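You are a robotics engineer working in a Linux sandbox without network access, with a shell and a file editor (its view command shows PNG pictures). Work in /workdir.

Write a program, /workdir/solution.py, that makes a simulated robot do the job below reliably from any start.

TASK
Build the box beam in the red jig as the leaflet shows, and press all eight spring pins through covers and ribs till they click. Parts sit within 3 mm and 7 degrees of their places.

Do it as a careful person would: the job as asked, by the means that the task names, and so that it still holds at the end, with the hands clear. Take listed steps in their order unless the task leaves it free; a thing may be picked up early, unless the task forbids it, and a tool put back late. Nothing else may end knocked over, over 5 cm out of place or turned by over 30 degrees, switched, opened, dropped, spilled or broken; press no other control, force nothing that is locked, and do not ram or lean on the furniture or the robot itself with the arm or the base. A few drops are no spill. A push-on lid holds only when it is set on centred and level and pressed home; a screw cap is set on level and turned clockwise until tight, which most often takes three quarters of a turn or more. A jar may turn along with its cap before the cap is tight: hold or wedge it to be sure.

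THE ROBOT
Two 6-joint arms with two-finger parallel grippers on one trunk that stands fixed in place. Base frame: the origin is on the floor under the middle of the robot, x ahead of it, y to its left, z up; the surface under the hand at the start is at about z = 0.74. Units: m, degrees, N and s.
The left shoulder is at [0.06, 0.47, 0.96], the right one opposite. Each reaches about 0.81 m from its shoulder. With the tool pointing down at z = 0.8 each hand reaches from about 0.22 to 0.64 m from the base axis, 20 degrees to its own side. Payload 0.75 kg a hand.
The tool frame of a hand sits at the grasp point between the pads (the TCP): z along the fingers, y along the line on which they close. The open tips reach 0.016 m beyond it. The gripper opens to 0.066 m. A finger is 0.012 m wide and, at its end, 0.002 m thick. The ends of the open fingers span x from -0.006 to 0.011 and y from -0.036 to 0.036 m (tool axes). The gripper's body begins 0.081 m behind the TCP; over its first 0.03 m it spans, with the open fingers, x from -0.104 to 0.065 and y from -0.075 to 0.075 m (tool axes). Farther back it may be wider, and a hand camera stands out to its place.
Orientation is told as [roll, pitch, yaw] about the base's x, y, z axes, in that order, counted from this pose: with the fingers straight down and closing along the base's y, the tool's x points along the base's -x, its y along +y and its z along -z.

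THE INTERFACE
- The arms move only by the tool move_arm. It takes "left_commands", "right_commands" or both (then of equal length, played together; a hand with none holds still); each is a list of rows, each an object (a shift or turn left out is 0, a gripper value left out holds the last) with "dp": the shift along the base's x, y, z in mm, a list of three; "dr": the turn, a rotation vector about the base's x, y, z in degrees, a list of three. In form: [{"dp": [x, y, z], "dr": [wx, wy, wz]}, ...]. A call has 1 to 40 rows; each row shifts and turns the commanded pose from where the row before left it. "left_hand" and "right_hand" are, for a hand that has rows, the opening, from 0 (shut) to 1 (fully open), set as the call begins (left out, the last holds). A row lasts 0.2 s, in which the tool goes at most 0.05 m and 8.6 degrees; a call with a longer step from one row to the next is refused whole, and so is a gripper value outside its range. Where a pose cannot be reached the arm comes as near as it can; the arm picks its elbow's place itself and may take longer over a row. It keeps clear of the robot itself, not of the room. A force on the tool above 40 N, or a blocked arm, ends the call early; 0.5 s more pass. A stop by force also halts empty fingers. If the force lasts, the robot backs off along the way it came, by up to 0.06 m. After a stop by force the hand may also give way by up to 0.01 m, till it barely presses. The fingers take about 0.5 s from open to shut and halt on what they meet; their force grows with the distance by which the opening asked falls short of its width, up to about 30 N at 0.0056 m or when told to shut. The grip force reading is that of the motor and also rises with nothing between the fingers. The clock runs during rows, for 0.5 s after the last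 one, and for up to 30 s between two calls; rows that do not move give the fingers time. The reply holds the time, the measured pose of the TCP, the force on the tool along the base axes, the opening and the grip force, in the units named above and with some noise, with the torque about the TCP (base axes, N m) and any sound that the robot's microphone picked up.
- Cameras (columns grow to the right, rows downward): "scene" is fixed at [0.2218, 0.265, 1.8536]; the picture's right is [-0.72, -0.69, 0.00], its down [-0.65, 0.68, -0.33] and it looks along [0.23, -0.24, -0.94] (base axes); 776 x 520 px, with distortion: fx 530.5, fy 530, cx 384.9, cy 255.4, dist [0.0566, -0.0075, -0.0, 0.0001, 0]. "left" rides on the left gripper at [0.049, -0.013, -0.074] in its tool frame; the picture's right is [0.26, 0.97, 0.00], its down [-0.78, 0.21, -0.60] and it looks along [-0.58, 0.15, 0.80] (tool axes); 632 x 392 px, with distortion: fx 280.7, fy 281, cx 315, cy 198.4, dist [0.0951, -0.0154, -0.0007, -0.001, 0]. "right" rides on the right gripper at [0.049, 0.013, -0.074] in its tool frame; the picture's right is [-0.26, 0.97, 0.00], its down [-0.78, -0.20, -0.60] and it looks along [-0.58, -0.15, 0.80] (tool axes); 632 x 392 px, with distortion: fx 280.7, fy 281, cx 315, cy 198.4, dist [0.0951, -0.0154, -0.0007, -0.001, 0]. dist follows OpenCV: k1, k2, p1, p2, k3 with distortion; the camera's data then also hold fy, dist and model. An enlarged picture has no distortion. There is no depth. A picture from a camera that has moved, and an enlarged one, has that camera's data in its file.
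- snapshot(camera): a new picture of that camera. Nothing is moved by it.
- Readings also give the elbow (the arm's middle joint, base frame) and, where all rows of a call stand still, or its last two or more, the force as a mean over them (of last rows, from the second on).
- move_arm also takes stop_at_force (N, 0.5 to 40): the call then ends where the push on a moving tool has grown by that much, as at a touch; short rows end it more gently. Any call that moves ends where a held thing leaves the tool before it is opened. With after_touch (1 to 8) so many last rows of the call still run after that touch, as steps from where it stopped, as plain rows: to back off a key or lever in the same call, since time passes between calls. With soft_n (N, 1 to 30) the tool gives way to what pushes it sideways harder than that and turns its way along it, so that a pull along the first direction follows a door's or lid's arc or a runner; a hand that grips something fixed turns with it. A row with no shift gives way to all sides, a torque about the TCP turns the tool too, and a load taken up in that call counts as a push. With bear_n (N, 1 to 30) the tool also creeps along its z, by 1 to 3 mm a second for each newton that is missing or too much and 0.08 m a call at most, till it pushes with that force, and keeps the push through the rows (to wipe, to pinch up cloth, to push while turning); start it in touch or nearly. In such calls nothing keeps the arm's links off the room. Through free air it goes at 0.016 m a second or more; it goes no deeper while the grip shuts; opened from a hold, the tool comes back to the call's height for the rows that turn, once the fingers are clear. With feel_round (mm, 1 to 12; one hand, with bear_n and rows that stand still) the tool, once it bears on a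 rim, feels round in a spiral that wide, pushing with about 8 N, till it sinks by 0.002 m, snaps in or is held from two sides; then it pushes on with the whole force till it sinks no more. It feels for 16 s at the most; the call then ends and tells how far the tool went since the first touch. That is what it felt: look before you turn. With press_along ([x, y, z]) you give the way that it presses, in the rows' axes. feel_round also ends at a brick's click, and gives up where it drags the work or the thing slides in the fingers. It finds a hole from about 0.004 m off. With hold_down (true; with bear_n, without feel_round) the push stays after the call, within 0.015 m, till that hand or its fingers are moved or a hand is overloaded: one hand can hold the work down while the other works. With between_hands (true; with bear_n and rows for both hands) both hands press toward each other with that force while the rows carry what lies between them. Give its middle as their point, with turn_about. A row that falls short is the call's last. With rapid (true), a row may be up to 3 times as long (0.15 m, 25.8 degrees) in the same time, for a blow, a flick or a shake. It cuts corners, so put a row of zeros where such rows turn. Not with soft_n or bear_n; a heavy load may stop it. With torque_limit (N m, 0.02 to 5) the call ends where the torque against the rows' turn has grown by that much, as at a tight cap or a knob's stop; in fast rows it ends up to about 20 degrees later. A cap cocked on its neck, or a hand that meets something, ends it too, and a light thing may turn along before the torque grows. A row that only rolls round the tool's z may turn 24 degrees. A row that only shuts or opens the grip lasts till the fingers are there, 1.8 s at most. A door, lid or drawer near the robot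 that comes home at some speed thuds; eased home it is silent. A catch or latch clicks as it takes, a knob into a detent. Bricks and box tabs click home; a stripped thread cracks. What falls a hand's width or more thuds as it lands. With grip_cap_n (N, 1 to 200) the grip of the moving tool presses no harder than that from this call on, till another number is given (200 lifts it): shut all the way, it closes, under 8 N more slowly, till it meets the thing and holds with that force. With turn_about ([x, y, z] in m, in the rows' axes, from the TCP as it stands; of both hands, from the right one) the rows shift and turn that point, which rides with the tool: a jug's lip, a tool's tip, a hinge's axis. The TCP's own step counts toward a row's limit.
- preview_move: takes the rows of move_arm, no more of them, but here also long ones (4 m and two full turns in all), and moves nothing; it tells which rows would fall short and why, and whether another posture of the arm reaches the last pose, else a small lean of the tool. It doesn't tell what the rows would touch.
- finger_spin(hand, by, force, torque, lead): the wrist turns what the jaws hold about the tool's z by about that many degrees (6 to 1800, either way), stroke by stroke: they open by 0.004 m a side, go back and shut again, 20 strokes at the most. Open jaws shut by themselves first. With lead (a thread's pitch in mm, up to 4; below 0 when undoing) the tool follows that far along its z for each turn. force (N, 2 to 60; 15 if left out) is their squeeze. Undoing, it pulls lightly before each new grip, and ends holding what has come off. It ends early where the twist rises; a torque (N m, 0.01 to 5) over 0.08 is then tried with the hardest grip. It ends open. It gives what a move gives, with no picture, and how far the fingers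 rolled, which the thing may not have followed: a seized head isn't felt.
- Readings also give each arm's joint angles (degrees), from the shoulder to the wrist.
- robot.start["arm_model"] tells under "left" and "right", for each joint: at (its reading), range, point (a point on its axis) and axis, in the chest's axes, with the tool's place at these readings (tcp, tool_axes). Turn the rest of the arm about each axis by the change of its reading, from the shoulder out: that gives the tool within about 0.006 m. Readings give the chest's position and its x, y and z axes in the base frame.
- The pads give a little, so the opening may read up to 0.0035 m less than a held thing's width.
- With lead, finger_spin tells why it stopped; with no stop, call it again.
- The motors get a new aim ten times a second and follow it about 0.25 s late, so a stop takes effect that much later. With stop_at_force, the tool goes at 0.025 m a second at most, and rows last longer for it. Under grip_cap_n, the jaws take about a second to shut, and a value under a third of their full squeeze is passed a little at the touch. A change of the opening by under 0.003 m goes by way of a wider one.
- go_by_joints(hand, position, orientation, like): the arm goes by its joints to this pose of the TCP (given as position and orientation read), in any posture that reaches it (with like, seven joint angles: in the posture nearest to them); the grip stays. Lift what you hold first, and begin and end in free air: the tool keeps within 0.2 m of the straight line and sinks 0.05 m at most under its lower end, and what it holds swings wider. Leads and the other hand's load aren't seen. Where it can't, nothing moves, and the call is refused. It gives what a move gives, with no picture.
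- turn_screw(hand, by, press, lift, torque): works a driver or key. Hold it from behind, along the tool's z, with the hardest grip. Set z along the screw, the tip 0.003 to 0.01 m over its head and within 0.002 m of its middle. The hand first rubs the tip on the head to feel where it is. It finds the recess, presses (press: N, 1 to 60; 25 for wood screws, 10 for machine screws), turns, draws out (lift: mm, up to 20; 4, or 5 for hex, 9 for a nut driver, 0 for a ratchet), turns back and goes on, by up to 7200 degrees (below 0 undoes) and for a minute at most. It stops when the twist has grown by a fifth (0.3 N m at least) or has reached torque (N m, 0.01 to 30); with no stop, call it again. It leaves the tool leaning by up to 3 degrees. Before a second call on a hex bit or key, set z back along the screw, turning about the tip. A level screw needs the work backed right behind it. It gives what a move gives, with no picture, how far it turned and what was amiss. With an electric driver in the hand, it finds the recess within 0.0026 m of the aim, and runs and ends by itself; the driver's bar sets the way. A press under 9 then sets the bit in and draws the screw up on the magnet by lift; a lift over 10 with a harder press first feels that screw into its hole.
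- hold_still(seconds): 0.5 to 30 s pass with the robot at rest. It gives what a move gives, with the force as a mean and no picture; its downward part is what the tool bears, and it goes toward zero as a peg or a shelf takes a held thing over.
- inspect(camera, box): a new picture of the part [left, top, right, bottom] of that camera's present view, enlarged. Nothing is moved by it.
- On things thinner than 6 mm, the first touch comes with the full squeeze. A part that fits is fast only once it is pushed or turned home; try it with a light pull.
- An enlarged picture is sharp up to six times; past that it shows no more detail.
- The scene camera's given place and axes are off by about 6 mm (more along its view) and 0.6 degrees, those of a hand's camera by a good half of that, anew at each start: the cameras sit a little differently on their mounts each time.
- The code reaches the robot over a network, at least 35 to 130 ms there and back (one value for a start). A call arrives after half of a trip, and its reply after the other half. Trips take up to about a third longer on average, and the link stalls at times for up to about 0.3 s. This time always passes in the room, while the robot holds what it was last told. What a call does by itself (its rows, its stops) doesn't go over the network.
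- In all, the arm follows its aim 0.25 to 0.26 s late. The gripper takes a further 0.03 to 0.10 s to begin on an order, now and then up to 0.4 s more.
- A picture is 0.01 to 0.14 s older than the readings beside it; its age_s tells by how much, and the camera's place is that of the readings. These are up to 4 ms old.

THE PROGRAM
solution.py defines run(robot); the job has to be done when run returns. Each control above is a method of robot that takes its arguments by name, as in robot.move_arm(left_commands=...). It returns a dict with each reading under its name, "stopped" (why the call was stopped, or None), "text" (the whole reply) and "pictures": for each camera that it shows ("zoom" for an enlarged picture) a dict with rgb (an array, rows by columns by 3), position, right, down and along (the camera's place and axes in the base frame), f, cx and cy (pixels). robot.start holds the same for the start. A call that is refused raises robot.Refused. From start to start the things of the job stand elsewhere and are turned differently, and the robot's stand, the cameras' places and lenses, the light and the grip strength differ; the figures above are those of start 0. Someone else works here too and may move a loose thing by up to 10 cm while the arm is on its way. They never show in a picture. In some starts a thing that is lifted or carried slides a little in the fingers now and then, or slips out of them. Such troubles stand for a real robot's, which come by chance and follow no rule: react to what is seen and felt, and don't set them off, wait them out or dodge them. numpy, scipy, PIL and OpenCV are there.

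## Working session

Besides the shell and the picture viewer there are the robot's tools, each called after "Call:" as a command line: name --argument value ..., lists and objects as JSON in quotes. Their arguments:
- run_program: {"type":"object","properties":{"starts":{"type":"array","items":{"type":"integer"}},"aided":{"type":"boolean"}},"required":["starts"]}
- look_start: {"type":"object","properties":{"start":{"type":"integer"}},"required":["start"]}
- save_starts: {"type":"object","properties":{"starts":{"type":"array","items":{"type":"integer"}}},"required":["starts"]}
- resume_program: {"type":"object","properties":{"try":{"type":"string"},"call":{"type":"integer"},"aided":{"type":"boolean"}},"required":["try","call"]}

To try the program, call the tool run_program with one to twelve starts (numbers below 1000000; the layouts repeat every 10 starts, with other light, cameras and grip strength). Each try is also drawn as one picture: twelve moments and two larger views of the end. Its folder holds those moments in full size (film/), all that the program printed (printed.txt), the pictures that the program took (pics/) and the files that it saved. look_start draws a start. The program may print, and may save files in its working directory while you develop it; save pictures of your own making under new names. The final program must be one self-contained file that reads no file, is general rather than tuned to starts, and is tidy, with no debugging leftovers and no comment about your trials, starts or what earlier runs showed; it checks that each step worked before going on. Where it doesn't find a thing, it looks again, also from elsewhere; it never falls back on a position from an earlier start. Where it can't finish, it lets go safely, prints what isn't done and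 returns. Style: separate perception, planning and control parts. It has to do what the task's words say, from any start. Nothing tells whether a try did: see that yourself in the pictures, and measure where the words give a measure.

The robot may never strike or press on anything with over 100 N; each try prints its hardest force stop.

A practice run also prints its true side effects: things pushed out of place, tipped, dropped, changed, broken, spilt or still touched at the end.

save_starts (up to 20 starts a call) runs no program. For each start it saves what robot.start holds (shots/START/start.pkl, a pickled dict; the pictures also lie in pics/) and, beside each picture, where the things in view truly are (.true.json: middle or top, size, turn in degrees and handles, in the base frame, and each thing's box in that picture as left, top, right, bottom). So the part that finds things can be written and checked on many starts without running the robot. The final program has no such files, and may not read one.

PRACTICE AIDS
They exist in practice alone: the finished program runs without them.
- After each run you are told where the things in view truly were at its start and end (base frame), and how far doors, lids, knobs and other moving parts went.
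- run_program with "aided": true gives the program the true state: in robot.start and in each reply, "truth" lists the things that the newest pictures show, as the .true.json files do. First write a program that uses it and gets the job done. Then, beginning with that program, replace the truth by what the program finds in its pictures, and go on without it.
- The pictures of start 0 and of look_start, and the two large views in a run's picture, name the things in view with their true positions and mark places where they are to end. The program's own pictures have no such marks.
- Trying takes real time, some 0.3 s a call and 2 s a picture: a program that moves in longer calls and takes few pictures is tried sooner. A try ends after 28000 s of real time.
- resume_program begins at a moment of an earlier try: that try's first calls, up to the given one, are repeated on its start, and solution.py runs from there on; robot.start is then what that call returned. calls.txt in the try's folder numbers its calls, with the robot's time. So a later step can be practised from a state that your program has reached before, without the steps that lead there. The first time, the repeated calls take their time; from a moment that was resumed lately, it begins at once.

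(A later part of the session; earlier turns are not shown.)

```bash
cd /workdir && cat src/h_skills.py src/i_job.py
```

```text
# ======================================================================================
# CONTROL: handling the parts
# ======================================================================================


class Hands:
    """Picks parts up, passes them on, sets them down and builds them in. A step that fails raises a Setback."""

    def __init__(self, bench):
        self.bench = bench

    def pick_up(self, thing, move):
        """Takes a loose part. Leaves it if a close look shows that the planned grasp won't do."""
        bench, arm = self.bench, self.bench.summon(move.side)
        lookout = stand_off(arm.model, shifted(thing.at @ move.approach, 10 * Z), arm.carried(move.opening), bench.room())
        arm.travel(lookout, bench.room(), move.opening)
        before = thing.at
        if not bench.recognise(arm.look(), thing):
            raise Setback(f"the {thing.kind.name} is not where it was")
        if np.linalg.norm(gap(before, thing.at)[3:]) > 30 or not move.still_fits(arm.model, thing.kind, thing.at, bench.room(thing)):
            return
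        tool, tips = thing.at @ move.approach, np.array([2.5, 0, 16])
        arm.glide(shifted(tool, HOVER * Z), shifted(tool, 11 * Z), opening=move.opening)
        arm.lower(tool, tips, (4, 0), 3, f"the fingers don't get down beside the {thing.kind.name}")
        self.close_on(arm, thing, move.grasp)
        arm.glide(shifted(arm.tool, HOVER * Z))
        self.check_hold(arm, arm.look())

    def close_on(self, arm, thing, grasp):
        """Shuts the fingers on a part, which turns and shifts it to lie square between them."""
        opening, in_hand = arm.opening, inverse(arm.tool) @ thing.at
        arm.grip(0)
        width = arm.width
        if not -4 < width - grasp.width < 3:
            arm.grip(opening)
            raise Setback(f"the fingers shut to {width:.0f} mm on the {thing.kind.name}")
        closing, pinched = in_hand[:3, :3] @ grasp.tool[:3, 1], carry(in_hand, grasp.point)
        square = turn(unit(np.cross(closing, Y)) * angle_between(closing, Y))
        thing.in_hand = pose(pinched * [1, 0, 1], square) @ shifted(in_hand, -pinched)
        arm.load, thing.state, thing.grasp = thing, "held", grasp

    def check_hold(self, arm, view):
        """Sees how the part sits in the fingers now."""
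        thing = arm.load
        guess, best = arm.tool @ thing.in_hand, None
        screens = [(other.kind.shape, other.at) for other in self.bench.things if other.state == "set"]
        for slide, swing, side in ((0.6, 0.8, 0.6), (3, 6, 2), (8, 25, 4)):
            fit = fit_shape([view], thing.kind.shape, guess, thing.slip_doubt(arm.tool, slide, swing, side), screens)
            if best is None or fit.merit > best.merit + (0.04 if fit.differs_from(best) or not best.holds() else 0.09):
                best = fit
            if slide > 1 and best.merit > 0.5:
                break
        if not best.holds():
            raise Setback(f"the {thing.kind.name} is not seen in the fingers")
        thing.at, thing.in_hand = best.at, inverse(arm.tool) @ best.at

    def back_off(self, arm):
        """After a setback: lifts the hand clear and sees whether it still holds its part."""
        if arm.astray:
            arm.send([shifted(arm.command, 45 * Z)])
            arm.anchor()
        else:
            arm.glide(raised(arm.model, arm.tool, np.zeros((1, 3)), arm.tool[2, 3] + 40))
        if arm.load:
            try:
                self.check_hold(arm, arm.look())
            except Setback:
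                arm.load.state, arm.load = "lost", None

    def held_grasp(self, arm):
        thing = arm.load
        return Grasp(inverse(thing.in_hand), thing.grasp.point, thing.grasp.width, 0, thing.grasp.fine)

    def let_go(self, arm, state):
        """Opens the fingers as far as there is room, and lifts the hand off the part."""
        thing, room = arm.load, self.bench.room()
        thing.at, thing.state, arm.load = arm.tool @ thing.in_hand, state, None
        openings = [min(thing.grasp.width + spare, FULL_OPENING) for spare in SPARES + (4,)]
        arm.grip(next((opening for opening in openings if all(
            room.clearance(hand_shape(opening, arm.side), shifted(arm.tool, rise * Z), 2) > 1.5 for rise in (0, 10, 24))), openings[-1]))
        above = shifted(arm.tool, HOVER * Z)
        arm.glide(above, stand_off(arm.model, above, arm.carried(), self.bench.room(), 25))

    def set_down(self, arm, destination):
        """Puts the held part on the table."""
        thing = arm.load
        arm.travel(shifted(destination @ inverse(thing.in_hand), HOVER * Z), self.bench.room())
        self.check_hold(arm, arm.look())
        tool, point = destination @ inverse(thing.in_hand), thing.kind.middle(thing.in_hand)
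        arm.glide(shifted(tool, 22 * Z), shifted(tool, 9 * Z))
        arm.step_to(tool, point, 3)
        arm.step_to(tool, point, -1, free=False)
        self.let_go(arm, "loose")
        thing.at = shifted(destination, (thing.kind.middle(thing.at) - thing.kind.middle(destination)) * [1, 1, 0])

    def hand_over(self, giver, move):
        """Holds the part out; the other hand looks at it, comes along its fingers and takes it."""
        bench, thing, taker = self.bench, giver.load, self.bench.arms[move.taker.side == "right"]
        giver.travel(move.destination @ inverse(thing.in_hand), bench.room())
        self.check_hold(giver, giver.look())
        offered = [(shape, giver.tool @ at) for shape, at in giver.carried()]
        tool = thing.at @ move.taker.approach
        taker.travel(shifted(tool, -90 * tool[:3, 2]), Room(bench.shapes() + offered), move.taker.opening)
        taker.glide(shifted(tool, -45 * tool[:3, 2]))
        fit = fit_shape([taker.look()], thing.kind.shape, thing.at, doubt(3, 1), [(fingers_shape(giver.width), giver.tool)])
        if fit.support < 0.35:
            raise Setback(f"the {taker.side} hand doesn't see the {thing.kind.name} that is held out")
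        tool = fit.at @ move.taker.approach
        taker.glide(shifted(tool, -25 * tool[:3, 2]), tool)
        taker.nudge(taker.miss(tool, 16 * Z))
        opening = thing.grasp.width + 16
        thing.at = fit.at
        self.close_on(taker, thing, move.taker.grasp)
        giver.load = None
        giver.grip(opening)
        giver.glide(shifted(giver.tool, -90 * giver.tool[:3, 2]))
        giver.park(Room(bench.shapes() + [(shape, taker.tool @ at) for shape, at in taker.carried()]))
        self.check_hold(taker, taker.look())

    def look_across(self, holder, destination):
        """The other hand looks at a part that is held over its place, from a side that the holder's camera lacks."""
        bench, thing, other = self.bench, holder.load, self.bench.arms[holder.side == "left"]
        room = Room(bench.shapes() + [(PLATFORM, np.eye(4))] + [(shape, holder.tool @ at) for shape, at in holder.carried()])
        tool = side_view(other.model, thing.kind.middle(thing.at), holder.tool, room)
        if tool is None:
            return
        other.travel(tool, room, FULL_OPENING)
        view = other.look()
        correction = destination @ inverse(bench.seen_place(view, destination))
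        close = other.look(view.box_round(thing.kind.shape, thing.at, 3))
        close.camera = correction @ close.camera
        slip, sight = thing.slip_doubt(holder.tool, 4, 8, 1.0), np.r_[unit(thing.at[:3, 3] - close.camera[:3, 3]), 0, 0, 0]
        spread = slip + doubt(0.6, 0.3) + 9 * np.outer(sight, sight)
        fit = fit_shape([close], thing.kind.shape, thing.at, spread, [(fingers_shape(holder.width), holder.tool)])
        other.park(room)
        if fit.holds():
            thing.at = nudged(thing.at, slip @ np.linalg.solve(spread, gap(thing.at, fit.at)))
            thing.in_hand = inverse(holder.tool) @ thing.at

    def aim_at(self, arm, destination):
        """Looks at the held part and at the beam; gives the part's place as this arm has to aim at it."""
        view = arm.look()
        self.check_hold(arm, view)
        return self.bench.seen_place(view, destination)

    def build_in(self, arm, goal, destination):
        bench, thing = self.bench, arm.load
        above = shifted(destination @ inverse(thing.in_hand), (goal.rise + 10) * Z)
        arm.travel(stand_off(arm.model, above, arm.carried(), bench.room(), 25), bench.room())
        before, place = thing.in_hand, self.aim_at(arm, destination)
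        if thing.kind is BAFFLE:
            self.look_across(arm, destination)
            place = self.aim_at(arm, destination)
        if np.linalg.norm(gap(before, thing.in_hand)) > 6:
            return False
        {COVER: self.slip_in, PIN: self.plug_in}.get(thing.kind, self.lower_in)(arm, goal, place, destination)
        self.let_go(arm, "set")
        self.check_set(arm, thing, destination)
        return True

    def lower_in(self, arm, goal, place, destination):
        """Lowers a channel, rib or baffle between its guides."""
        thing = arm.load
        arm.line_up(place @ inverse(thing.in_hand), thing.in_hand[:3, 3], goal.rise + 3, 1.0)
        tool, foot = self.aim_at(arm, destination) @ inverse(thing.in_hand), thing.in_hand[:3, 3]
        arm.lower(tool, foot, [h for h in (36, 19, 8) if h < goal.rise], 4, f"the {thing.kind.name} is held up")
        arm.lower(tool, foot, [0], 8, f"the {thing.kind.name} is held up")

    def slip_in(self, arm, goal, place, destination):
        """A cover has no lead-in. It goes in askew and leans on the middle baffle, then on the near wall."""
        thing = arm.load
        inward = destination[:3, 0] * np.sign((self.bench.of(JIG)[0].at - destination)[:3, 3] @ destination[:3, 0])
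        near = destination[:3, 1] * -np.sign(destination[0, 1])

        def askew(along, aside, pitch, roll):
            step = np.r_[along * inward + aside * near, np.cross(Z, pitch * inward + roll * near)]
            return nudged(place, step) @ inverse(thing.in_hand)

        arm.line_up(askew(-3, -2, 5, 6), thing.in_hand[:3, 3], 41, 1.5)
        place, foot = self.aim_at(arm, destination), thing.in_hand[:3, 3]
        arm.lower(askew(-3, -2, 5, 6), foot, (34, 28), 3, "the cover doesn't get past the middle baffle")
        arm.lower(askew(0.8, -2, 5, 6), foot, (26, 18), 3, "the cover doesn't get past the end baffle")
        arm.glide(shifted(askew(0, -2, 0, 6), 13 * Z), free=False)
        place, foot = self.aim_at(arm, destination), thing.in_hand[:3, 3]
        arm.lower(askew(0, -2, 0, 6), foot, (10, 6), 2, "the cover doesn't get past the near wall")
        arm.lower(askew(0, 3, 0, 6), foot, (4.5, 2.5), 3, "the cover doesn't get down on the ribs")

    def plug_in(self, arm, goal, place, destination):
        thing = arm.load
        arm.line_up(place @ inverse(thing.in_hand), thing.in_hand[:3, 3], goal.rise + 4, 0.8)
        tool, tip = self.aim_at(arm, destination) @ inverse(thing.in_hand), thing.in_hand[:3, 3]
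        arm.lower(tool, tip, (8, 4, 0), 4, "the pin doesn't find its hole")

    def press_home(self, thing, destination):
        """Pinches a standing pin's plunger and bears down on its collar; tells whether it clicked."""
        bench = self.bench
        move = pressing_move([arm.model for arm in bench.arms], destination, bench.room(thing))
        arm = bench.summon(move.side)
        tool = destination @ move.approach
        arm.travel(stand_off(arm.model, shifted(tool, 10 * Z), arm.carried(move.opening), bench.room(), 25), bench.room(), move.opening)
        tool = bench.seen_place(arm.look(), destination) @ move.approach
        point = carry(inverse(move.approach), move.grasp.point)
        arm.line_up(tool, point, 10, 1.2)
        arm.lower(tool, point, (5, 2), 3, "the fingers don't get down beside the plunger")
        arm.grip(0)
        for force in (3, 6, 10, 14, 18, 22, 26, 30):
            arm.press(force)
            print("   press", force, -arm.miss(tool, point), arm.reading("ft_force"), arm.width)
            if "click" in arm.reply["text"] or arm.miss(tool, point)[2] > 5:
                break
        arm.press(0)
        arm.grip(move.opening)
        arm.glide(shifted(arm.tool, HOVER * Z))

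    def check_set(self, arm, thing, destination):
        view = arm.look()
        seen = self.bench.seen_place(view, destination, thing)
        view.camera = destination @ inverse(seen) @ view.camera
        fit = fit_shape([view], thing.kind.shape, destination, doubt(1.5, 2), self.bench.shapes(thing))
        thing.at = fit.at
        return fit


# ======================================================================================
# THE JOB
# ======================================================================================

GOALS = ([Goal(CHANNEL, np.eye(4), 13)]
         + [Goal(RIB, level_pose((x, 0, 2), yaw), 44) for x, yaw in ((33, 0), (95, 180), (-33, 180), (-95, 0))]
         + [Goal(BAFFLE, pose((x, 0, 2)), 44) for x in (128, 0, -128)]
         + [Goal(COVER, pose((x, 0, 40)), 28) for x in (64, -64)]
         + [Goal(PIN, pose((half * x, y, 35)), 7) for half in (1, -1) for x in (94, 34) for y in (-16.5, 16.5)])


class Job:
    def __init__(self, robot):
        self.bench = Bench(robot)
        self.hands = Hands(self.bench)

    def channel(self):
        placed = self.bench.of(CHANNEL, "set")
        seat = shifted(self.bench.of(JIG)[0].at, 10 * Z)
        if not placed:
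            return seat
        at = max((placed[0].at @ twin for twin in CHANNEL.twins), key=lambda at: at[:3, 0] @ seat[:3, 0])
        return level_pose((*at[:2, 3], seat[2, 3]), yaw_of(at))

    def planner(self, goal, thing):
        bench = self.bench
        return Planner([arm.model for arm in bench.arms], goal, self.channel(), bench.room(thing), bench.table_edge)

    def advance(self, goal):
        """Takes the next step toward a goal; tells whether that filled it."""
        bench, hands = self.bench, self.hands
        arm = next((arm for arm in bench.arms if arm.load), None)
        if arm is None:
            moves = [(self.planner(goal, thing).from_table(thing.at), thing) for thing in bench.of(goal.kind, "loose")]
            move, thing = min(((move, thing) for move, thing in moves if move), key=lambda pair: pair[0].rank())
            hands.pick_up(thing, move)
            return False
        move = self.planner(goal, arm.load).from_hand(arm.model, hands.held_grasp(arm))
        if move.final:
            return hands.build_in(arm, goal, move.destination)
        if move.taker:
            hands.hand_over(arm, move)
        else:
            hands.set_down(arm, move.destination)
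        return False

    def recover(self):
        for arm in self.bench.arms:
            if not arm.parked:
                self.hands.back_off(arm)
        if not any(arm.load for arm in self.bench.arms):
            self.bench.survey()

    def fill(self, goal):
        for _ in range(7):
            try:
                if self.advance(goal):
                    return True
            except Setback as setback:
                print(setback)
                self.recover()
        return False
```

```bash
cd /workdir && cat src/e_planning.py
```

```text
# ======================================================================================
# PLANNING: room for the hand, grasps, and ways from a part's place to its goal
# ======================================================================================

FULL_OPENING = 66.0
PLATFORM = box_shape((-200, -620, 700), (190, 620, 835))
FREE_HEIGHT = TABLE + 100
HOVER = 35.0


@functools.lru_cache(maxsize=None)
def hand_shape(opening, side):
    """The room that a hand takes, in the tool's frame; all but the fingers have some to spare."""
    shape, half = Shape(), opening / 2
    sections = [(16, -3, 8, 0, 2.2), (-34, -19, 19, 3, 21), (-45, -22, 27, 3, 23), (-76, -27, 27, 3, 26)]
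    for sign in (1, -1):
        rings = [[(x, sign * (half + y), z) for x, y in rectangle(*sides)] for z, *sides in sections]
        shape.solids += [np.vstack(rings[:2]), np.vstack(rings[1:])]
    camera = -13 if side == "left" else 13
    for low, high in (((-32, -78, -110), (27, 78, -73)), ((-118, -28, -143), (-55, 28, -87)),
                      ((20, camera - 17, -100), (68, camera + 17, -66)), ((-58, -36, -235), (40, 36, -106))):
        shape.solid(rectangle(low[0], high[0], low[1], high[1]), 2, low[2], high[2])
    return shape


def depth_in(planes, points):
    """The least distance of the points from the convex solids; below zero inside."""
    if not len(planes) or not len(points):
        return np.inf
    return float((planes[..., :3] @ points.T.astype(np.float32) + planes[..., 3:]).max(1).min())


class Room:
    """What a hand may run into above the table: some shapes, each a (shape, pose)."""

    def __init__(self, things):
        self.things = [(shape, at, inverse(at), carry(at, shape.corners())) for shape, at in things]
        self.low = np.array([corners.min(0) for *_, corners in self.things]).reshape(-1, 3)
        self.high = np.array([corners.max(0) for *_, corners in self.things]).reshape(-1, 3)

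    def clearance(self, shape, at, enough=8.0):
        """How far a shape stays from everything, up to enough."""
        solids = [carry(at, solid) for solid in shape.solids]
        corners, back = np.vstack(solids), inverse(at)
        low, high = (np.array([extreme(solid, 0) for solid in solids]) for extreme in (np.min, np.max))
        meets = ((low[:, None] < self.high + enough) & (high[:, None] > self.low - enough)).all(2)
        least = enough
        for index in np.flatnonzero(meets.any(0)):
            other, there, from_there, _ = self.things[index]
            least = min(least, depth_in(other.planes(), carry(from_there, corners)),
                        depth_in(shape.planes()[meets[:, index]], carry(back @ there, other.ridges())))
        return least


def raised(model, tool, points, height):
    """The tool lifted till these points of it are at that height, and drawn in as far as the reach asks."""
    tool = shifted(tool, max(height - carry(tool, points)[:, 2].min(), 0) * Z)
    inward = -model.outward(tool)
    for _ in range(40):
        if model.joints(tool)[2] > model.linkage.crook + 19:
            break
        tool = shifted(tool, 4 * inward)
    return tool


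def stand_off(model, tool, carried, room, back=40.0):
    """The tool drawn back along its fingers, and lifted till all that it carries is clear: a place to look from."""
    tool = shifted(tool, -back * tool[:3, 2])
    for _ in range(20):
        tool = raised(model, shifted(tool, 5 * Z), np.zeros((1, 3)), 0)
        if all(room.clearance(shape, tool @ at, 15) >= 15 for shape, at in carried):
            break
    return tool


def straight(model, start, end, near):
    steps = int(np.linalg.norm(gap(start, end)) / 30) + 1
    return [model.joints(nudged(start, gap(start, end) * k / steps), near) for k in range(1, steps + 1)]


def plan_path(model, q, goal, carried, room):
    """Joint angles that lead up, over the things and down to the goal. Carried: the (shape, pose) on the tool."""
    points = np.vstack([carry(at, shape.corners()) for shape, at in carried])
    start, end = model.tool(q), model.joints(goal)
    trials = []
    for height, draw in itertools.product((0, 30, 70, 130), (0, 60, 140)):
        ups = [raised(model, tool, points, FREE_HEIGHT + height) for tool in (start, goal)]
        ins = [shifted(up, draw * unit((model.linkage.shoulder - up[:3, 3]) * [1, 1, 0])) for up in ups]
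        first, last = model.joints(ins[0], q), model.joints(ins[1], end)
        between = [model.tool(step) for step in np.linspace(first, last, int(np.abs(last - first).max() / 12) + 3)]
        least = min(min(carry(tool, points)[:, 2].min() - FREE_HEIGHT + 20 for tool in between),
                    min(room.clearance(shape, tool @ at, 25) - 15 for tool in between[1:-1] for shape, at in carried))
        path = straight(model, start, ups[0], q) + [first, last, model.joints(ups[1], end)]
        trials.append((least, path + straight(model, ups[1], goal, end)))
        if least > 9:
            break
    return max(trials, key=lambda trial: trial[0])[1]


def paced(path, top=38.0, gain=9.0):
    """Samples of a path of joint angles, one a row, that gather speed gently and slow down for corners; then a rest."""
    legs = np.diff(path, axis=0) * [10, 10, 9, 5, 5, 5]
    lengths = np.linalg.norm(legs, axis=1) + 1e-6
    marks, real = np.r_[0, np.cumsum(lengths)], np.flatnonzero(lengths > 0.5)
    bends = np.linalg.norm(np.diff(legs[real] / lengths[real, None], axis=0), axis=1)
    corners, limits = np.r_[0, marks[real[1:]], marks[-1]], gain / np.r_[2, np.maximum(bends, gain / top), 2]
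    along, speed = [0.0], 0.0
    while along[-1] < marks[-1]:
        speed = min(top, speed + gain, np.sqrt(limits ** 2 + 2 * gain * np.abs(corners - along[-1] - speed / 2)).min())
        along.append(along[-1] + speed)
    along = np.r_[along[1:], along[-1]] * marks[-1] / along[-1]
    return np.column_stack([np.interp(along, marks, angles) for angles in path.T])


def viewpoint(model, target, distance, tilt, swing, roll, high=0.0):
    """A tool pose whose camera faces the target, or has it high in its picture, over the fingers.

    The tool tilts away from the shoulder, is swung aside, and is rolled.
    """
    away = target - model.linkage.shoulder
    rotation = about_z(np.degrees(np.arctan2(away[1], away[0])) + swing) @ about_y(-tilt) @ POINTING_DOWN @ about_z(roll)
    camera = pose(rotation=rotation) @ inverse(model.fingers)
    tool = pose(target - distance * unit(camera[:3, 2] - high * camera[:3, 1]) - camera[:3, 3], rotation)
    return raised(model, tool, hand_shape(FULL_OPENING, model.side).corners(), FREE_HEIGHT)


def best_view(model, target, distances, room, dislike):
    """The easiest free tool pose whose camera faces the target. Dislike gives a cost for the direction of the sight."""
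    choices = []
    for distance, tilt, swing, roll in itertools.product(distances, range(0, 76, 15), range(-40, 41, 20), (-150, 150, 0)):
        tool = viewpoint(model, target, distance, tilt, swing, roll, 0.3)
        camera = tool @ inverse(model.fingers)
        sight = target - camera[:3, 3]
        if angle_between(sight, camera[:3, 2] - 0.3 * camera[:3, 1]) < 12 and sight[2] < -0.3 * distance:
            cost = model.strain(model.joints(tool)) + np.linalg.norm(sight) / 200 + dislike(unit(sight))
            choices.append((cost, len(choices), tool))
    hand = hand_shape(FULL_OPENING, model.side)
    return next((tool for cost, _, tool in sorted(choices) if cost < 9 and room.clearance(hand, tool, 40) >= 40), None)


class Grasp:
    """A pinch of a part: the tool's pose in the part's frame, the pinched point and the width between the pads.

    A grasp that isn't fine only serves to move the part to another place on the table.
    """

    def __init__(self, tool, point, width, cost=0.0, fine=True):
        self.tool, self.point, self.width, self.cost, self.fine = tool, np.array(point, float), width, cost, fine


TILTS = (0, 15, -15, 25, -25, 32, -32, 37, -37, 42, -42, 47, -47, 52, -52, 58, -58)


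def fan(points, closing, up, width, floor, fine=True):
    """Pinches at some (point, cost), from above and tilted about the closing line, with the camera on either side.

    The fingers pass the point as far as they can while their lowest corner sinks no more than floor below it.
    """
    grasps = []
    for (point, cost), tilt, flip in itertools.product(points, TILTS, (1, -1)):
        toward, slope = -turn(tilt * closing) @ up, np.radians(abs(tilt))
        across = np.cross(flip * closing, toward)
        depth = min((floor - 5.5 * np.sin(slope)) / np.cos(slope), 8.0)
        tool = pose(point + (depth - 16) * toward - 2.5 * across, np.c_[across, flip * closing, toward])
        grasps.append(Grasp(tool, point, width, cost, fine))
    return grasps


def side_on(grasps):
    """Adds a cost to those pinches in which the hand's camera would look along the part's z axis."""
    for grasp in grasps:
        grasp.cost += 1.5 * unit(carry(grasp.tool, (49, 0, -74)) - grasp.point)[2] ** 4
    return grasps


GRASPS = {
    CHANNEL: fan([((x, 0, 30), (x / 10) ** 2) for x in (0, 10, -10, 18, -18)], Y, Z, 54, 12),
    RIB: fan([((0, y, 34), (y / 14) ** 2) for y in (0, 8, -8, 15, -15)], X, Z, 18, 9)
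    + fan([((-8, 0, 34), 3)], Y, Z, 60, 9, fine=False),
    BAFFLE: fan([((0, y, z), (y / 25) ** 2 + (z < 55) * 0.2) for y in (0, 10, -10, 19, -19) for z in (57, 46)], X, Z, 2, 8),
    COVER: fan([((x, 0, 11), (x / 28) ** 2) for x in (0, 15, -15, 30, -30, 45, -45)], Y, Z, 15, 7),
    PIN: side_on(fan([((0, 0, 29), 0), ((0, 0, 32), 0.5), ((0, 0, 23), 0.3)], Y, -X, 12, 5.4))
    + fan([((0, 0, 22.5), 5)], Z, -X, 45, 4.4, fine=False),
}
SPARES = (20, 12, 7)
SKEWS = {RIB: (15, 30), COVER: (12, 24, 36, 46), PIN: (12, 24, 36, 48, 58)}


class Reach:
    """What each grasp of a part costs one arm at each of some poses. Crowding is looked into only when asked.

    With skews there is one pose, and the hand comes turned about the upright by each of these angles;
    the closing fingers then turn the part square.
    """

    def __init__(self, model, kind, grasps, poses, room, spares, rise=HOVER, skews=(0,), held=False):
        self.model, self.kind, self.grasps, self.room, self.spares, self.held = model, kind, grasps, room, spares, held
        self.poses, self.skews = np.repeat(poses, len(skews), 0), np.tile(skews, len(poses))
        self.tools = self.poses[:, None] @ np.array([grasp.tool for grasp in grasps])
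        pivots = carry(poses[0], [grasp.point for grasp in grasps])
        for place in np.flatnonzero(self.skews):
            self.tools[place] = [pose(pivot, about_z(self.skews[place])) @ shifted(tool, -pivot)
                                 for pivot, tool in zip(pivots, self.tools[place])]
        lifted = self.tools.copy()
        lifted[..., 2, 3] += rise
        self.cost = (model.strain(model.joints(self.tools)) + model.strain(model.joints(lifted))) / 2
        self.cost += ((self.skews != 0) + (self.skews / 22) ** 2)[:, None]
        self.cost += (np.maximum(np.degrees(np.arccos(-self.tools[..., 2, 2].clip(-1, 1))) - 52, 0) / 8) ** 2
        corners = hand_shape(grasps[0].width, model.side).corners()
        self.cost[(self.tools[..., 2, :3] @ corners.T).min(-1) + self.tools[..., 2, 3] < TABLE - 2 - 3 * held] = np.inf
        self.own = np.array([grasp.cost for grasp in grasps])
        self.openings = {}

    def only_fine(self):
        return np.where([grasp.fine for grasp in self.grasps], 0, np.inf)

    def check(self, place, index):
        """Adds the cost of crowding and picks the opening; tells whether that had been done before."""
        if (place, index) in self.openings:
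            return True
        own, tool, choices = Room([(self.kind.shape, self.poses[place])] * (not self.held)), self.tools[place, index], []
        for rank, spare in enumerate(self.spares if not self.skews[place] else (26, 38, 54)):
            opening = min(self.grasps[index].width + spare, FULL_OPENING)
            hand, least = hand_shape(opening, self.model.side), 5.0
            for rise in (0, 10, 24):
                least = min(least, self.room.clearance(hand, shifted(tool, rise * Z), 5.0))
                if least < 0.2 or own.clearance(hand, shifted(tool, rise * Z), 3.0) < (1.7 if self.skews[place] else 0.8):
                    break
            else:
                choices.append((0.3 * rank + ((5 - least) / 3) ** 2, opening))
                if least >= 5:
                    break
        if choices and self.skews[place]:
            squared = tool @ inverse(self.grasps[index].tool)
            choices = choices if self.room.clearance(self.kind.shape, squared, 1.0) > 0 else []
        crowding, self.openings[place, index] = min(choices, default=(np.inf, None))
        self.cost[place, index] += crowding
        return False

    def check_best(self, index):
        return self.check(self.cost[:, index].argmin(), index)

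    def easiest(self, limit=np.inf):
        """The cheapest grasp that has room, and its cost; that is infinite if none stays under the limit."""
        while True:
            total = self.cost.min(0) + self.own
            index = total.argmin()
            if not total[index] < limit:
                return index, np.inf
            if self.check_best(index):
                return index, total[index]


def takings(models, kind, at, room):
    """For each arm, the ways to take a part up from where it lies."""
    skews = [0] + [sign * skew for skew in SKEWS.get(kind, ()) for sign in (1, -1)]
    sources = [Reach(model, kind, GRASPS[kind], [at], room, SPARES, skews=skews) for model in models]
    for source in sources * (kind is CHANNEL):
        loads = [source.model.linkage.loads(q, kind.weight)[1] for q in source.model.joints(source.tools[0])]
        source.cost += (np.maximum(np.array(loads) + 0.6 - SHOULDER_STRENGTH, 0) / 0.6) ** 2
    return sources


def taking_cost(models, kind, at, room, limit=np.inf):
    return min(source.easiest(limit)[1] for source in takings(models, kind, at, room))


class Move:
    """One carry of a part: who takes it and how, and where it goes: to its goal, onto the table, or to the other hand."""

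    def __init__(self, cost, source, index, destination, final=False, taker=None):
        place = source.cost[:, index].argmin()
        self.cost, self.side, self.grasp = cost, source.model.side, source.grasps[index]
        self.skew, self.taking_cost = source.skews[place], source.cost[place, index]
        self.approach = inverse(source.poses[place]) @ source.tools[place, index]
        self.opening, self.destination, self.final, self.taker = source.openings[place, index], destination, final, taker

    def rank(self):
        return self.cost - 2.5 * self.final

    def still_fits(self, model, kind, at, room):
        """Whether the grasp is about as good with the part in this pose; the opening is picked anew."""
        reach = Reach(model, kind, [self.grasp], [at], room, SPARES, skews=(self.skew,))
        reach.check(0, 0)
        self.opening = reach.openings[0, 0]
        return reach.cost[0, 0] < self.taking_cost + 2.5


def direct_move(source, goal):
    while True:
        total = source.cost.min(0) + goal.cost.min(0) + source.own + source.only_fine()
        total += np.where(source.skews[source.cost.argmin(0)] != 0, 3, 0)
        index = total.argmin()
        if not np.isfinite(total[index]):
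            return None
        if source.check_best(index) and goal.check_best(index):
            return Move(total[index], source, index, goal.poses[goal.cost[:, index].argmin()], final=True)


def staged_move(source, put, take, goal, spot_costs, limit):
    """Sets the part down where an arm can take it again in a grasp that suits the goal."""
    while True:
        taking, ending = source.cost.min(0) + source.own / 2, goal.cost.min(0) + goal.own + goal.only_fine()
        first, second = taking + put.cost, take.cost + ending
        total = first.min(1) + second.min(1) + spot_costs
        spot = total.argmin()
        if not total[spot] < limit:
            return None
        one, two = first[spot].argmin(), second[spot].argmin()
        if source.check_best(one) and goal.check_best(two) and put.check(spot, one) and take.check(spot, two):
            return Move(total[spot], source, one, put.poses[spot])


def handed_move(source, give, take, goal, limit):
    """Holds the part out so that the other hand can take it in a grasp that suits the goal."""
    meeting = np.full((len(give.grasps), len(take.grasps)), np.inf)
    for giving, taking in zip(give.cost, take.cost):
        meeting = np.minimum(meeting, giving[:, None] + taking)
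    meeting[give.tools[0, :, :3, 2] @ take.tools[0, :, :3, 2].T > 0.3] = np.inf
    tried = set()
    while True:
        total = meeting + (source.cost.min(0) + source.own / 2)[:, None] + goal.cost.min(0) + goal.own + goal.only_fine()
        one, two = np.unravel_index(total.argmin(), total.shape)
        if not total[one, two] < limit:
            return None
        if not (source.check_best(one) and goal.check_best(two)):
            continue
        spot = (give.cost[:, one] + take.cost[:, two]).argmin()
        opening = min(take.grasps[two].width + 16, FULL_OPENING)
        if (one, two) in tried:
            taking = Reach(take.model, take.kind, [take.grasps[two]], [take.poses[spot]], take.room, (16,))
            taking.openings[0, 0] = opening
            return Move(total[one, two], source, one, give.poses[spot], taker=Move(0, taking, 0, None))
        giver = Room([(hand_shape(min(give.grasps[one].width + 16, FULL_OPENING), give.model.side), give.tools[spot, one])])
        hand = hand_shape(opening, take.model.side)
        least = min(giver.clearance(hand, shifted(take.tools[spot, two], rise * Z), 12) for rise in (0, 15, -15, 35, -35))
        meeting[one, two] += ((12 - least) / 6) ** 2 if least > 5 else np.inf
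        tried.add((one, two))


def pressing_move(models, at, room):
    """The best pinch of a standing pin's plunger in which the fingers' lowest corners bear on its collar."""
    collar, grasps, moves = PIN_COLLAR * Z, [], []
    for grasp in fan([(collar, 0)], Y, Z, 7, 0)[2:]:
        corner = min(([x, 0, 16] for x in (-2.5, 7.5)), key=lambda corner: grasp.tool[2, :3] @ corner)
        tool = shifted(grasp.tool, collar - carry(grasp.tool, corner))
        grasps.append(Grasp(tool, collar, 7, (angle_between(tool[:3, 2], -Z) / 40) ** 2))
    for model in models:
        reach = Reach(model, PIN, grasps, [at @ level_pose((0, 0, 0), yaw) for yaw in range(0, 180, 12)], room, (14, 9), 15, held=True)
        index, cost = reach.easiest()
        if np.isfinite(cost):
            moves.append(Move(cost, reach, index, at))
            moves[-1].approach = inverse(at) @ reach.tools[reach.cost[:, index].argmin(), index]
    return min(moves, key=Move.rank, default=None)


class Push:
    """A push with shut fingers: the tool's pose at its beginning, its way, and where the part should end."""

    def __init__(self, side, approach, way, outcome):
        self.side, self.approach, self.way, self.outcome = side, approach, way, outcome


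def pushed(kind, at, contact, way):
    """Where a part slides if a fingertip that touches it at a point goes a level way."""
    inertia = (np.ptp(kind.shape.corners(), axis=0) ** 2).sum() / 16
    contact = carry(inverse(at), contact)
    for step in [way / 6] * 6:
        middle = kind.middle(at)
        lever = (carry(at, contact) - middle) * [1, 1, 0]
        slide = (inertia * step + lever * (lever @ step)) / (inertia + lever @ lever)
        at = pose(middle + slide, turn(np.degrees(np.cross(lever, slide) / inertia))) @ shifted(at, -middle)
    return at


def pushing_tool(model, kind, at, room, contact, way):
    """A pose of the shut hand beside a point of a part, from which it can go that way; None if there is none."""
    hand, own, away = hand_shape(0, model.side), Room([(kind.shape, at)]), contact - model.linkage.shoulder
    tools = []
    for tilt, swing, roll in itertools.product((0, 20, 32, 39, 44, 49, 54), range(-45, 46, 15), (0, 90, -90, 150, -150)):
        rotation = about_z(np.degrees(np.arctan2(away[1], away[0])) + swing) @ about_y(-tilt) @ POINTING_DOWN @ about_z(roll)
        tips = hand.solids[0][:4] @ rotation.T
        tools.append(pose(contact - tips.mean(0) * [1, 1, 0] - tips[:, 2].min() * Z, rotation))
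    costs = sum(model.strain(model.joints(np.array([shifted(tool, by) for tool in tools])))
                for by in (-10 * unit(way), way, HOVER * Z)) / 3
    for tool in [tools[k] for k in np.argsort(costs)[:60] if costs[k] < 9]:
        if carry(tool, hand.corners())[:, 2].min() > TABLE and room.clearance(hand, shifted(tool, way), 2) >= 1.5:
            for start in (shifted(tool, -back * unit(way)) for back in (7, 11, 16)):
                if all(place.clearance(hand, shifted(start, rise * Z), 2) >= 1.5 for rise in (0, 10, 24) for place in (own, room)):
                    return start
    return None


def freeing_push(models, kind, at, room, table_edge, tried=0):
    """A push that leaves a part where it can be taken well. After some have been tried, others are chosen."""
    corners = carry(at, kind.shape.corners())
    outline = np.insert(cv2.convexHull(corners[:, :2].astype(np.float32))[:, 0], 2, corners[:, 2].min() + 1.5, axis=1)
    contacts, options = [], []
    for a, b in zip(outline, np.roll(outline, -1, 0)):
        for contact in np.linspace(a, b, int(np.linalg.norm(b - a) / 14) + 3)[1:-1]:
            if all(np.linalg.norm(contact - other) > 0.13 * np.ptp(outline, axis=0).max() for other, _ in contacts):
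                contacts.append((contact, unit(np.cross(Z, b - a))))
    for (contact, inward), swing, length in itertools.product(contacts, (0, 28, -28), (10, 20, 35)):
        way = length * about_z(swing) @ inward
        outcome = pushed(kind, at, contact, way)
        free = room.clearance(kind.shape, outcome, 20)
        if free > 1 and kind.middle(outcome)[0] > table_edge + 40 and angle_between(at[:3, 2] + at[:3, 0], outcome[:3, 2] + outcome[:3, 0]) < 60:
            ease = min((source.cost + source.own).min() for source in takings(models, kind, outcome, room))
            options.append((ease - free / 6 + length / 30 + abs(swing) / 40, len(options), contact, way, outcome))
    pushes = []
    for _, _, contact, way, outcome in [option for option in sorted(options) if np.isfinite(option[0])][:40]:
        for model in models:
            start = pushing_tool(model, kind, at, room, contact, way)
            if start is not None:
                push = Push(model.side, inverse(at) @ start, way + 8 * unit(way), outcome)
                pushes.append((min(taking_cost(models, kind, outcome, room, 8), 8), len(pushes), push))
                break
        if len(pushes) >= 8 + tried:
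            break
    return sorted(pushes)[tried % len(pushes)][2] if pushes else None


def table_spots(kind, room, table_edge):
    """Poses in which a part can be set down on free table, and a cost for being near other things."""
    radius = np.linalg.norm(carry(kind.rests[0], kind.shape.corners())[:, :2], axis=1).max()
    places = np.array([(x, y) for x in np.arange(table_edge + radius + 15, 520, 22) for y in range(-396, 397, 22)])
    free = np.full(len(places), 200.0)
    for shape, _, _, corners in room.things:
        if shape is not PLATFORM:
            outline = cv2.convexHull(corners[:, :2].astype(np.float32))
            free = np.minimum(free, [-cv2.pointPolygonTest(outline, tuple(place), True) for place in places])
    costs = (np.maximum(radius + 45 - free, 0) / 30) ** 2 + (places[:, 0] < table_edge + radius + 30) * 0.2
    chosen = []
    for k in np.argsort(costs + np.abs(places[:, 1]) / 300):
        if free[k] > 0.7 * radius + 12 and all(np.linalg.norm(places[k] - places[j]) > 30 for j in chosen):
            chosen.append(k)
    spots = [(level_pose((*places[k], TABLE), yaw) @ kind.rests[0], costs[k], free[k] > radius + 10)
             for k in chosen[:36] for yaw in range(0, 360 // len(kind.twins), 18)]
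    spots = [(at, cost) for at, cost, roomy in spots if roomy or room.clearance(kind.shape, at, 10) >= 10]
    return [at for at, _ in spots], np.array([cost for _, cost in spots])


class Goal:
    """A part's place in the beam: the poses that fill it, and how far above them the part first meets the rest."""

    def __init__(self, kind, in_channel, rise):
        self.kind, self.in_channel, self.rise = kind, in_channel, rise

    def poses(self, channel):
        turns = [level_pose((0, 0, 0), yaw) for yaw in range(0, 360, 12)] if self.kind is PIN else self.kind.twins
        return [channel @ self.in_channel @ twin for twin in turns]


class Planner:
    """Finds the first carry of the cheapest way that takes a part to its goal."""

    def __init__(self, models, goal, channel, room, table_edge, later_room=None):
        self.models, self.goal, self.kind, self.room, self.table_edge = models, goal, goal.kind, room, table_edge
        self.poses, self.later_room = goal.poses(channel), later_room or room
        self.ends = [self.end(model, GRASPS[self.kind]) for model in models]

    def end(self, model, grasps, held=False):
        return Reach(model, self.kind, grasps, self.poses, self.later_room, (4,), self.goal.rise + 12, held=held)

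    def from_table(self, at, direct=True):
        sources = takings(self.models, self.kind, at, self.room)
        return self.best(sources, list(filter(None, map(direct_move, sources, self.ends))) if direct else [])

    def from_hand(self, model, grasp, direct=True):
        source = Reach(model, self.kind, [grasp], self.poses[:1], self.room, (4,), held=True)
        source.cost[:], source.openings[0, 0] = 0, None
        move = direct and direct_move(source, self.end(model, [grasp], held=True))
        return move if move and move.cost < 8 else self.best([source], [move] if move else [])

    def best(self, sources, moves):
        def limit():
            return min([move.rank() for move in moves], default=60)

        if limit() > 0.3:
            if self.kind is BAFFLE:
                poses = [pose((x, y, 890), about_z(yaw)) for x in (330, 400) for y in (-60, 0, 60) for yaw in range(0, 360, 30)]
                room, later_room = Room([]), Room([])
            else:
                room, later_room = self.room, self.later_room
                poses, costs = table_spots(self.kind, later_room, self.table_edge)
            ends = [(Reach(end.model, self.kind, end.grasps, poses, later_room, (20,)), end)
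                    for end in self.ends if poses and np.isfinite(end.cost).any()]
            for source in sources:
                if not (ends and np.isfinite(source.cost).any()):
                    continue
                put = Reach(source.model, self.kind, source.grasps, poses, room, (20,), held=source.held)
                for take, end in ends:
                    if self.kind is not BAFFLE:
                        moves += filter(None, [staged_move(source, put, take, end, costs, limit())])
                    elif take.model is not source.model:
                        moves += filter(None, [handed_move(source, put, take, end, limit())])
        return min(moves, key=Move.rank, default=None)
```

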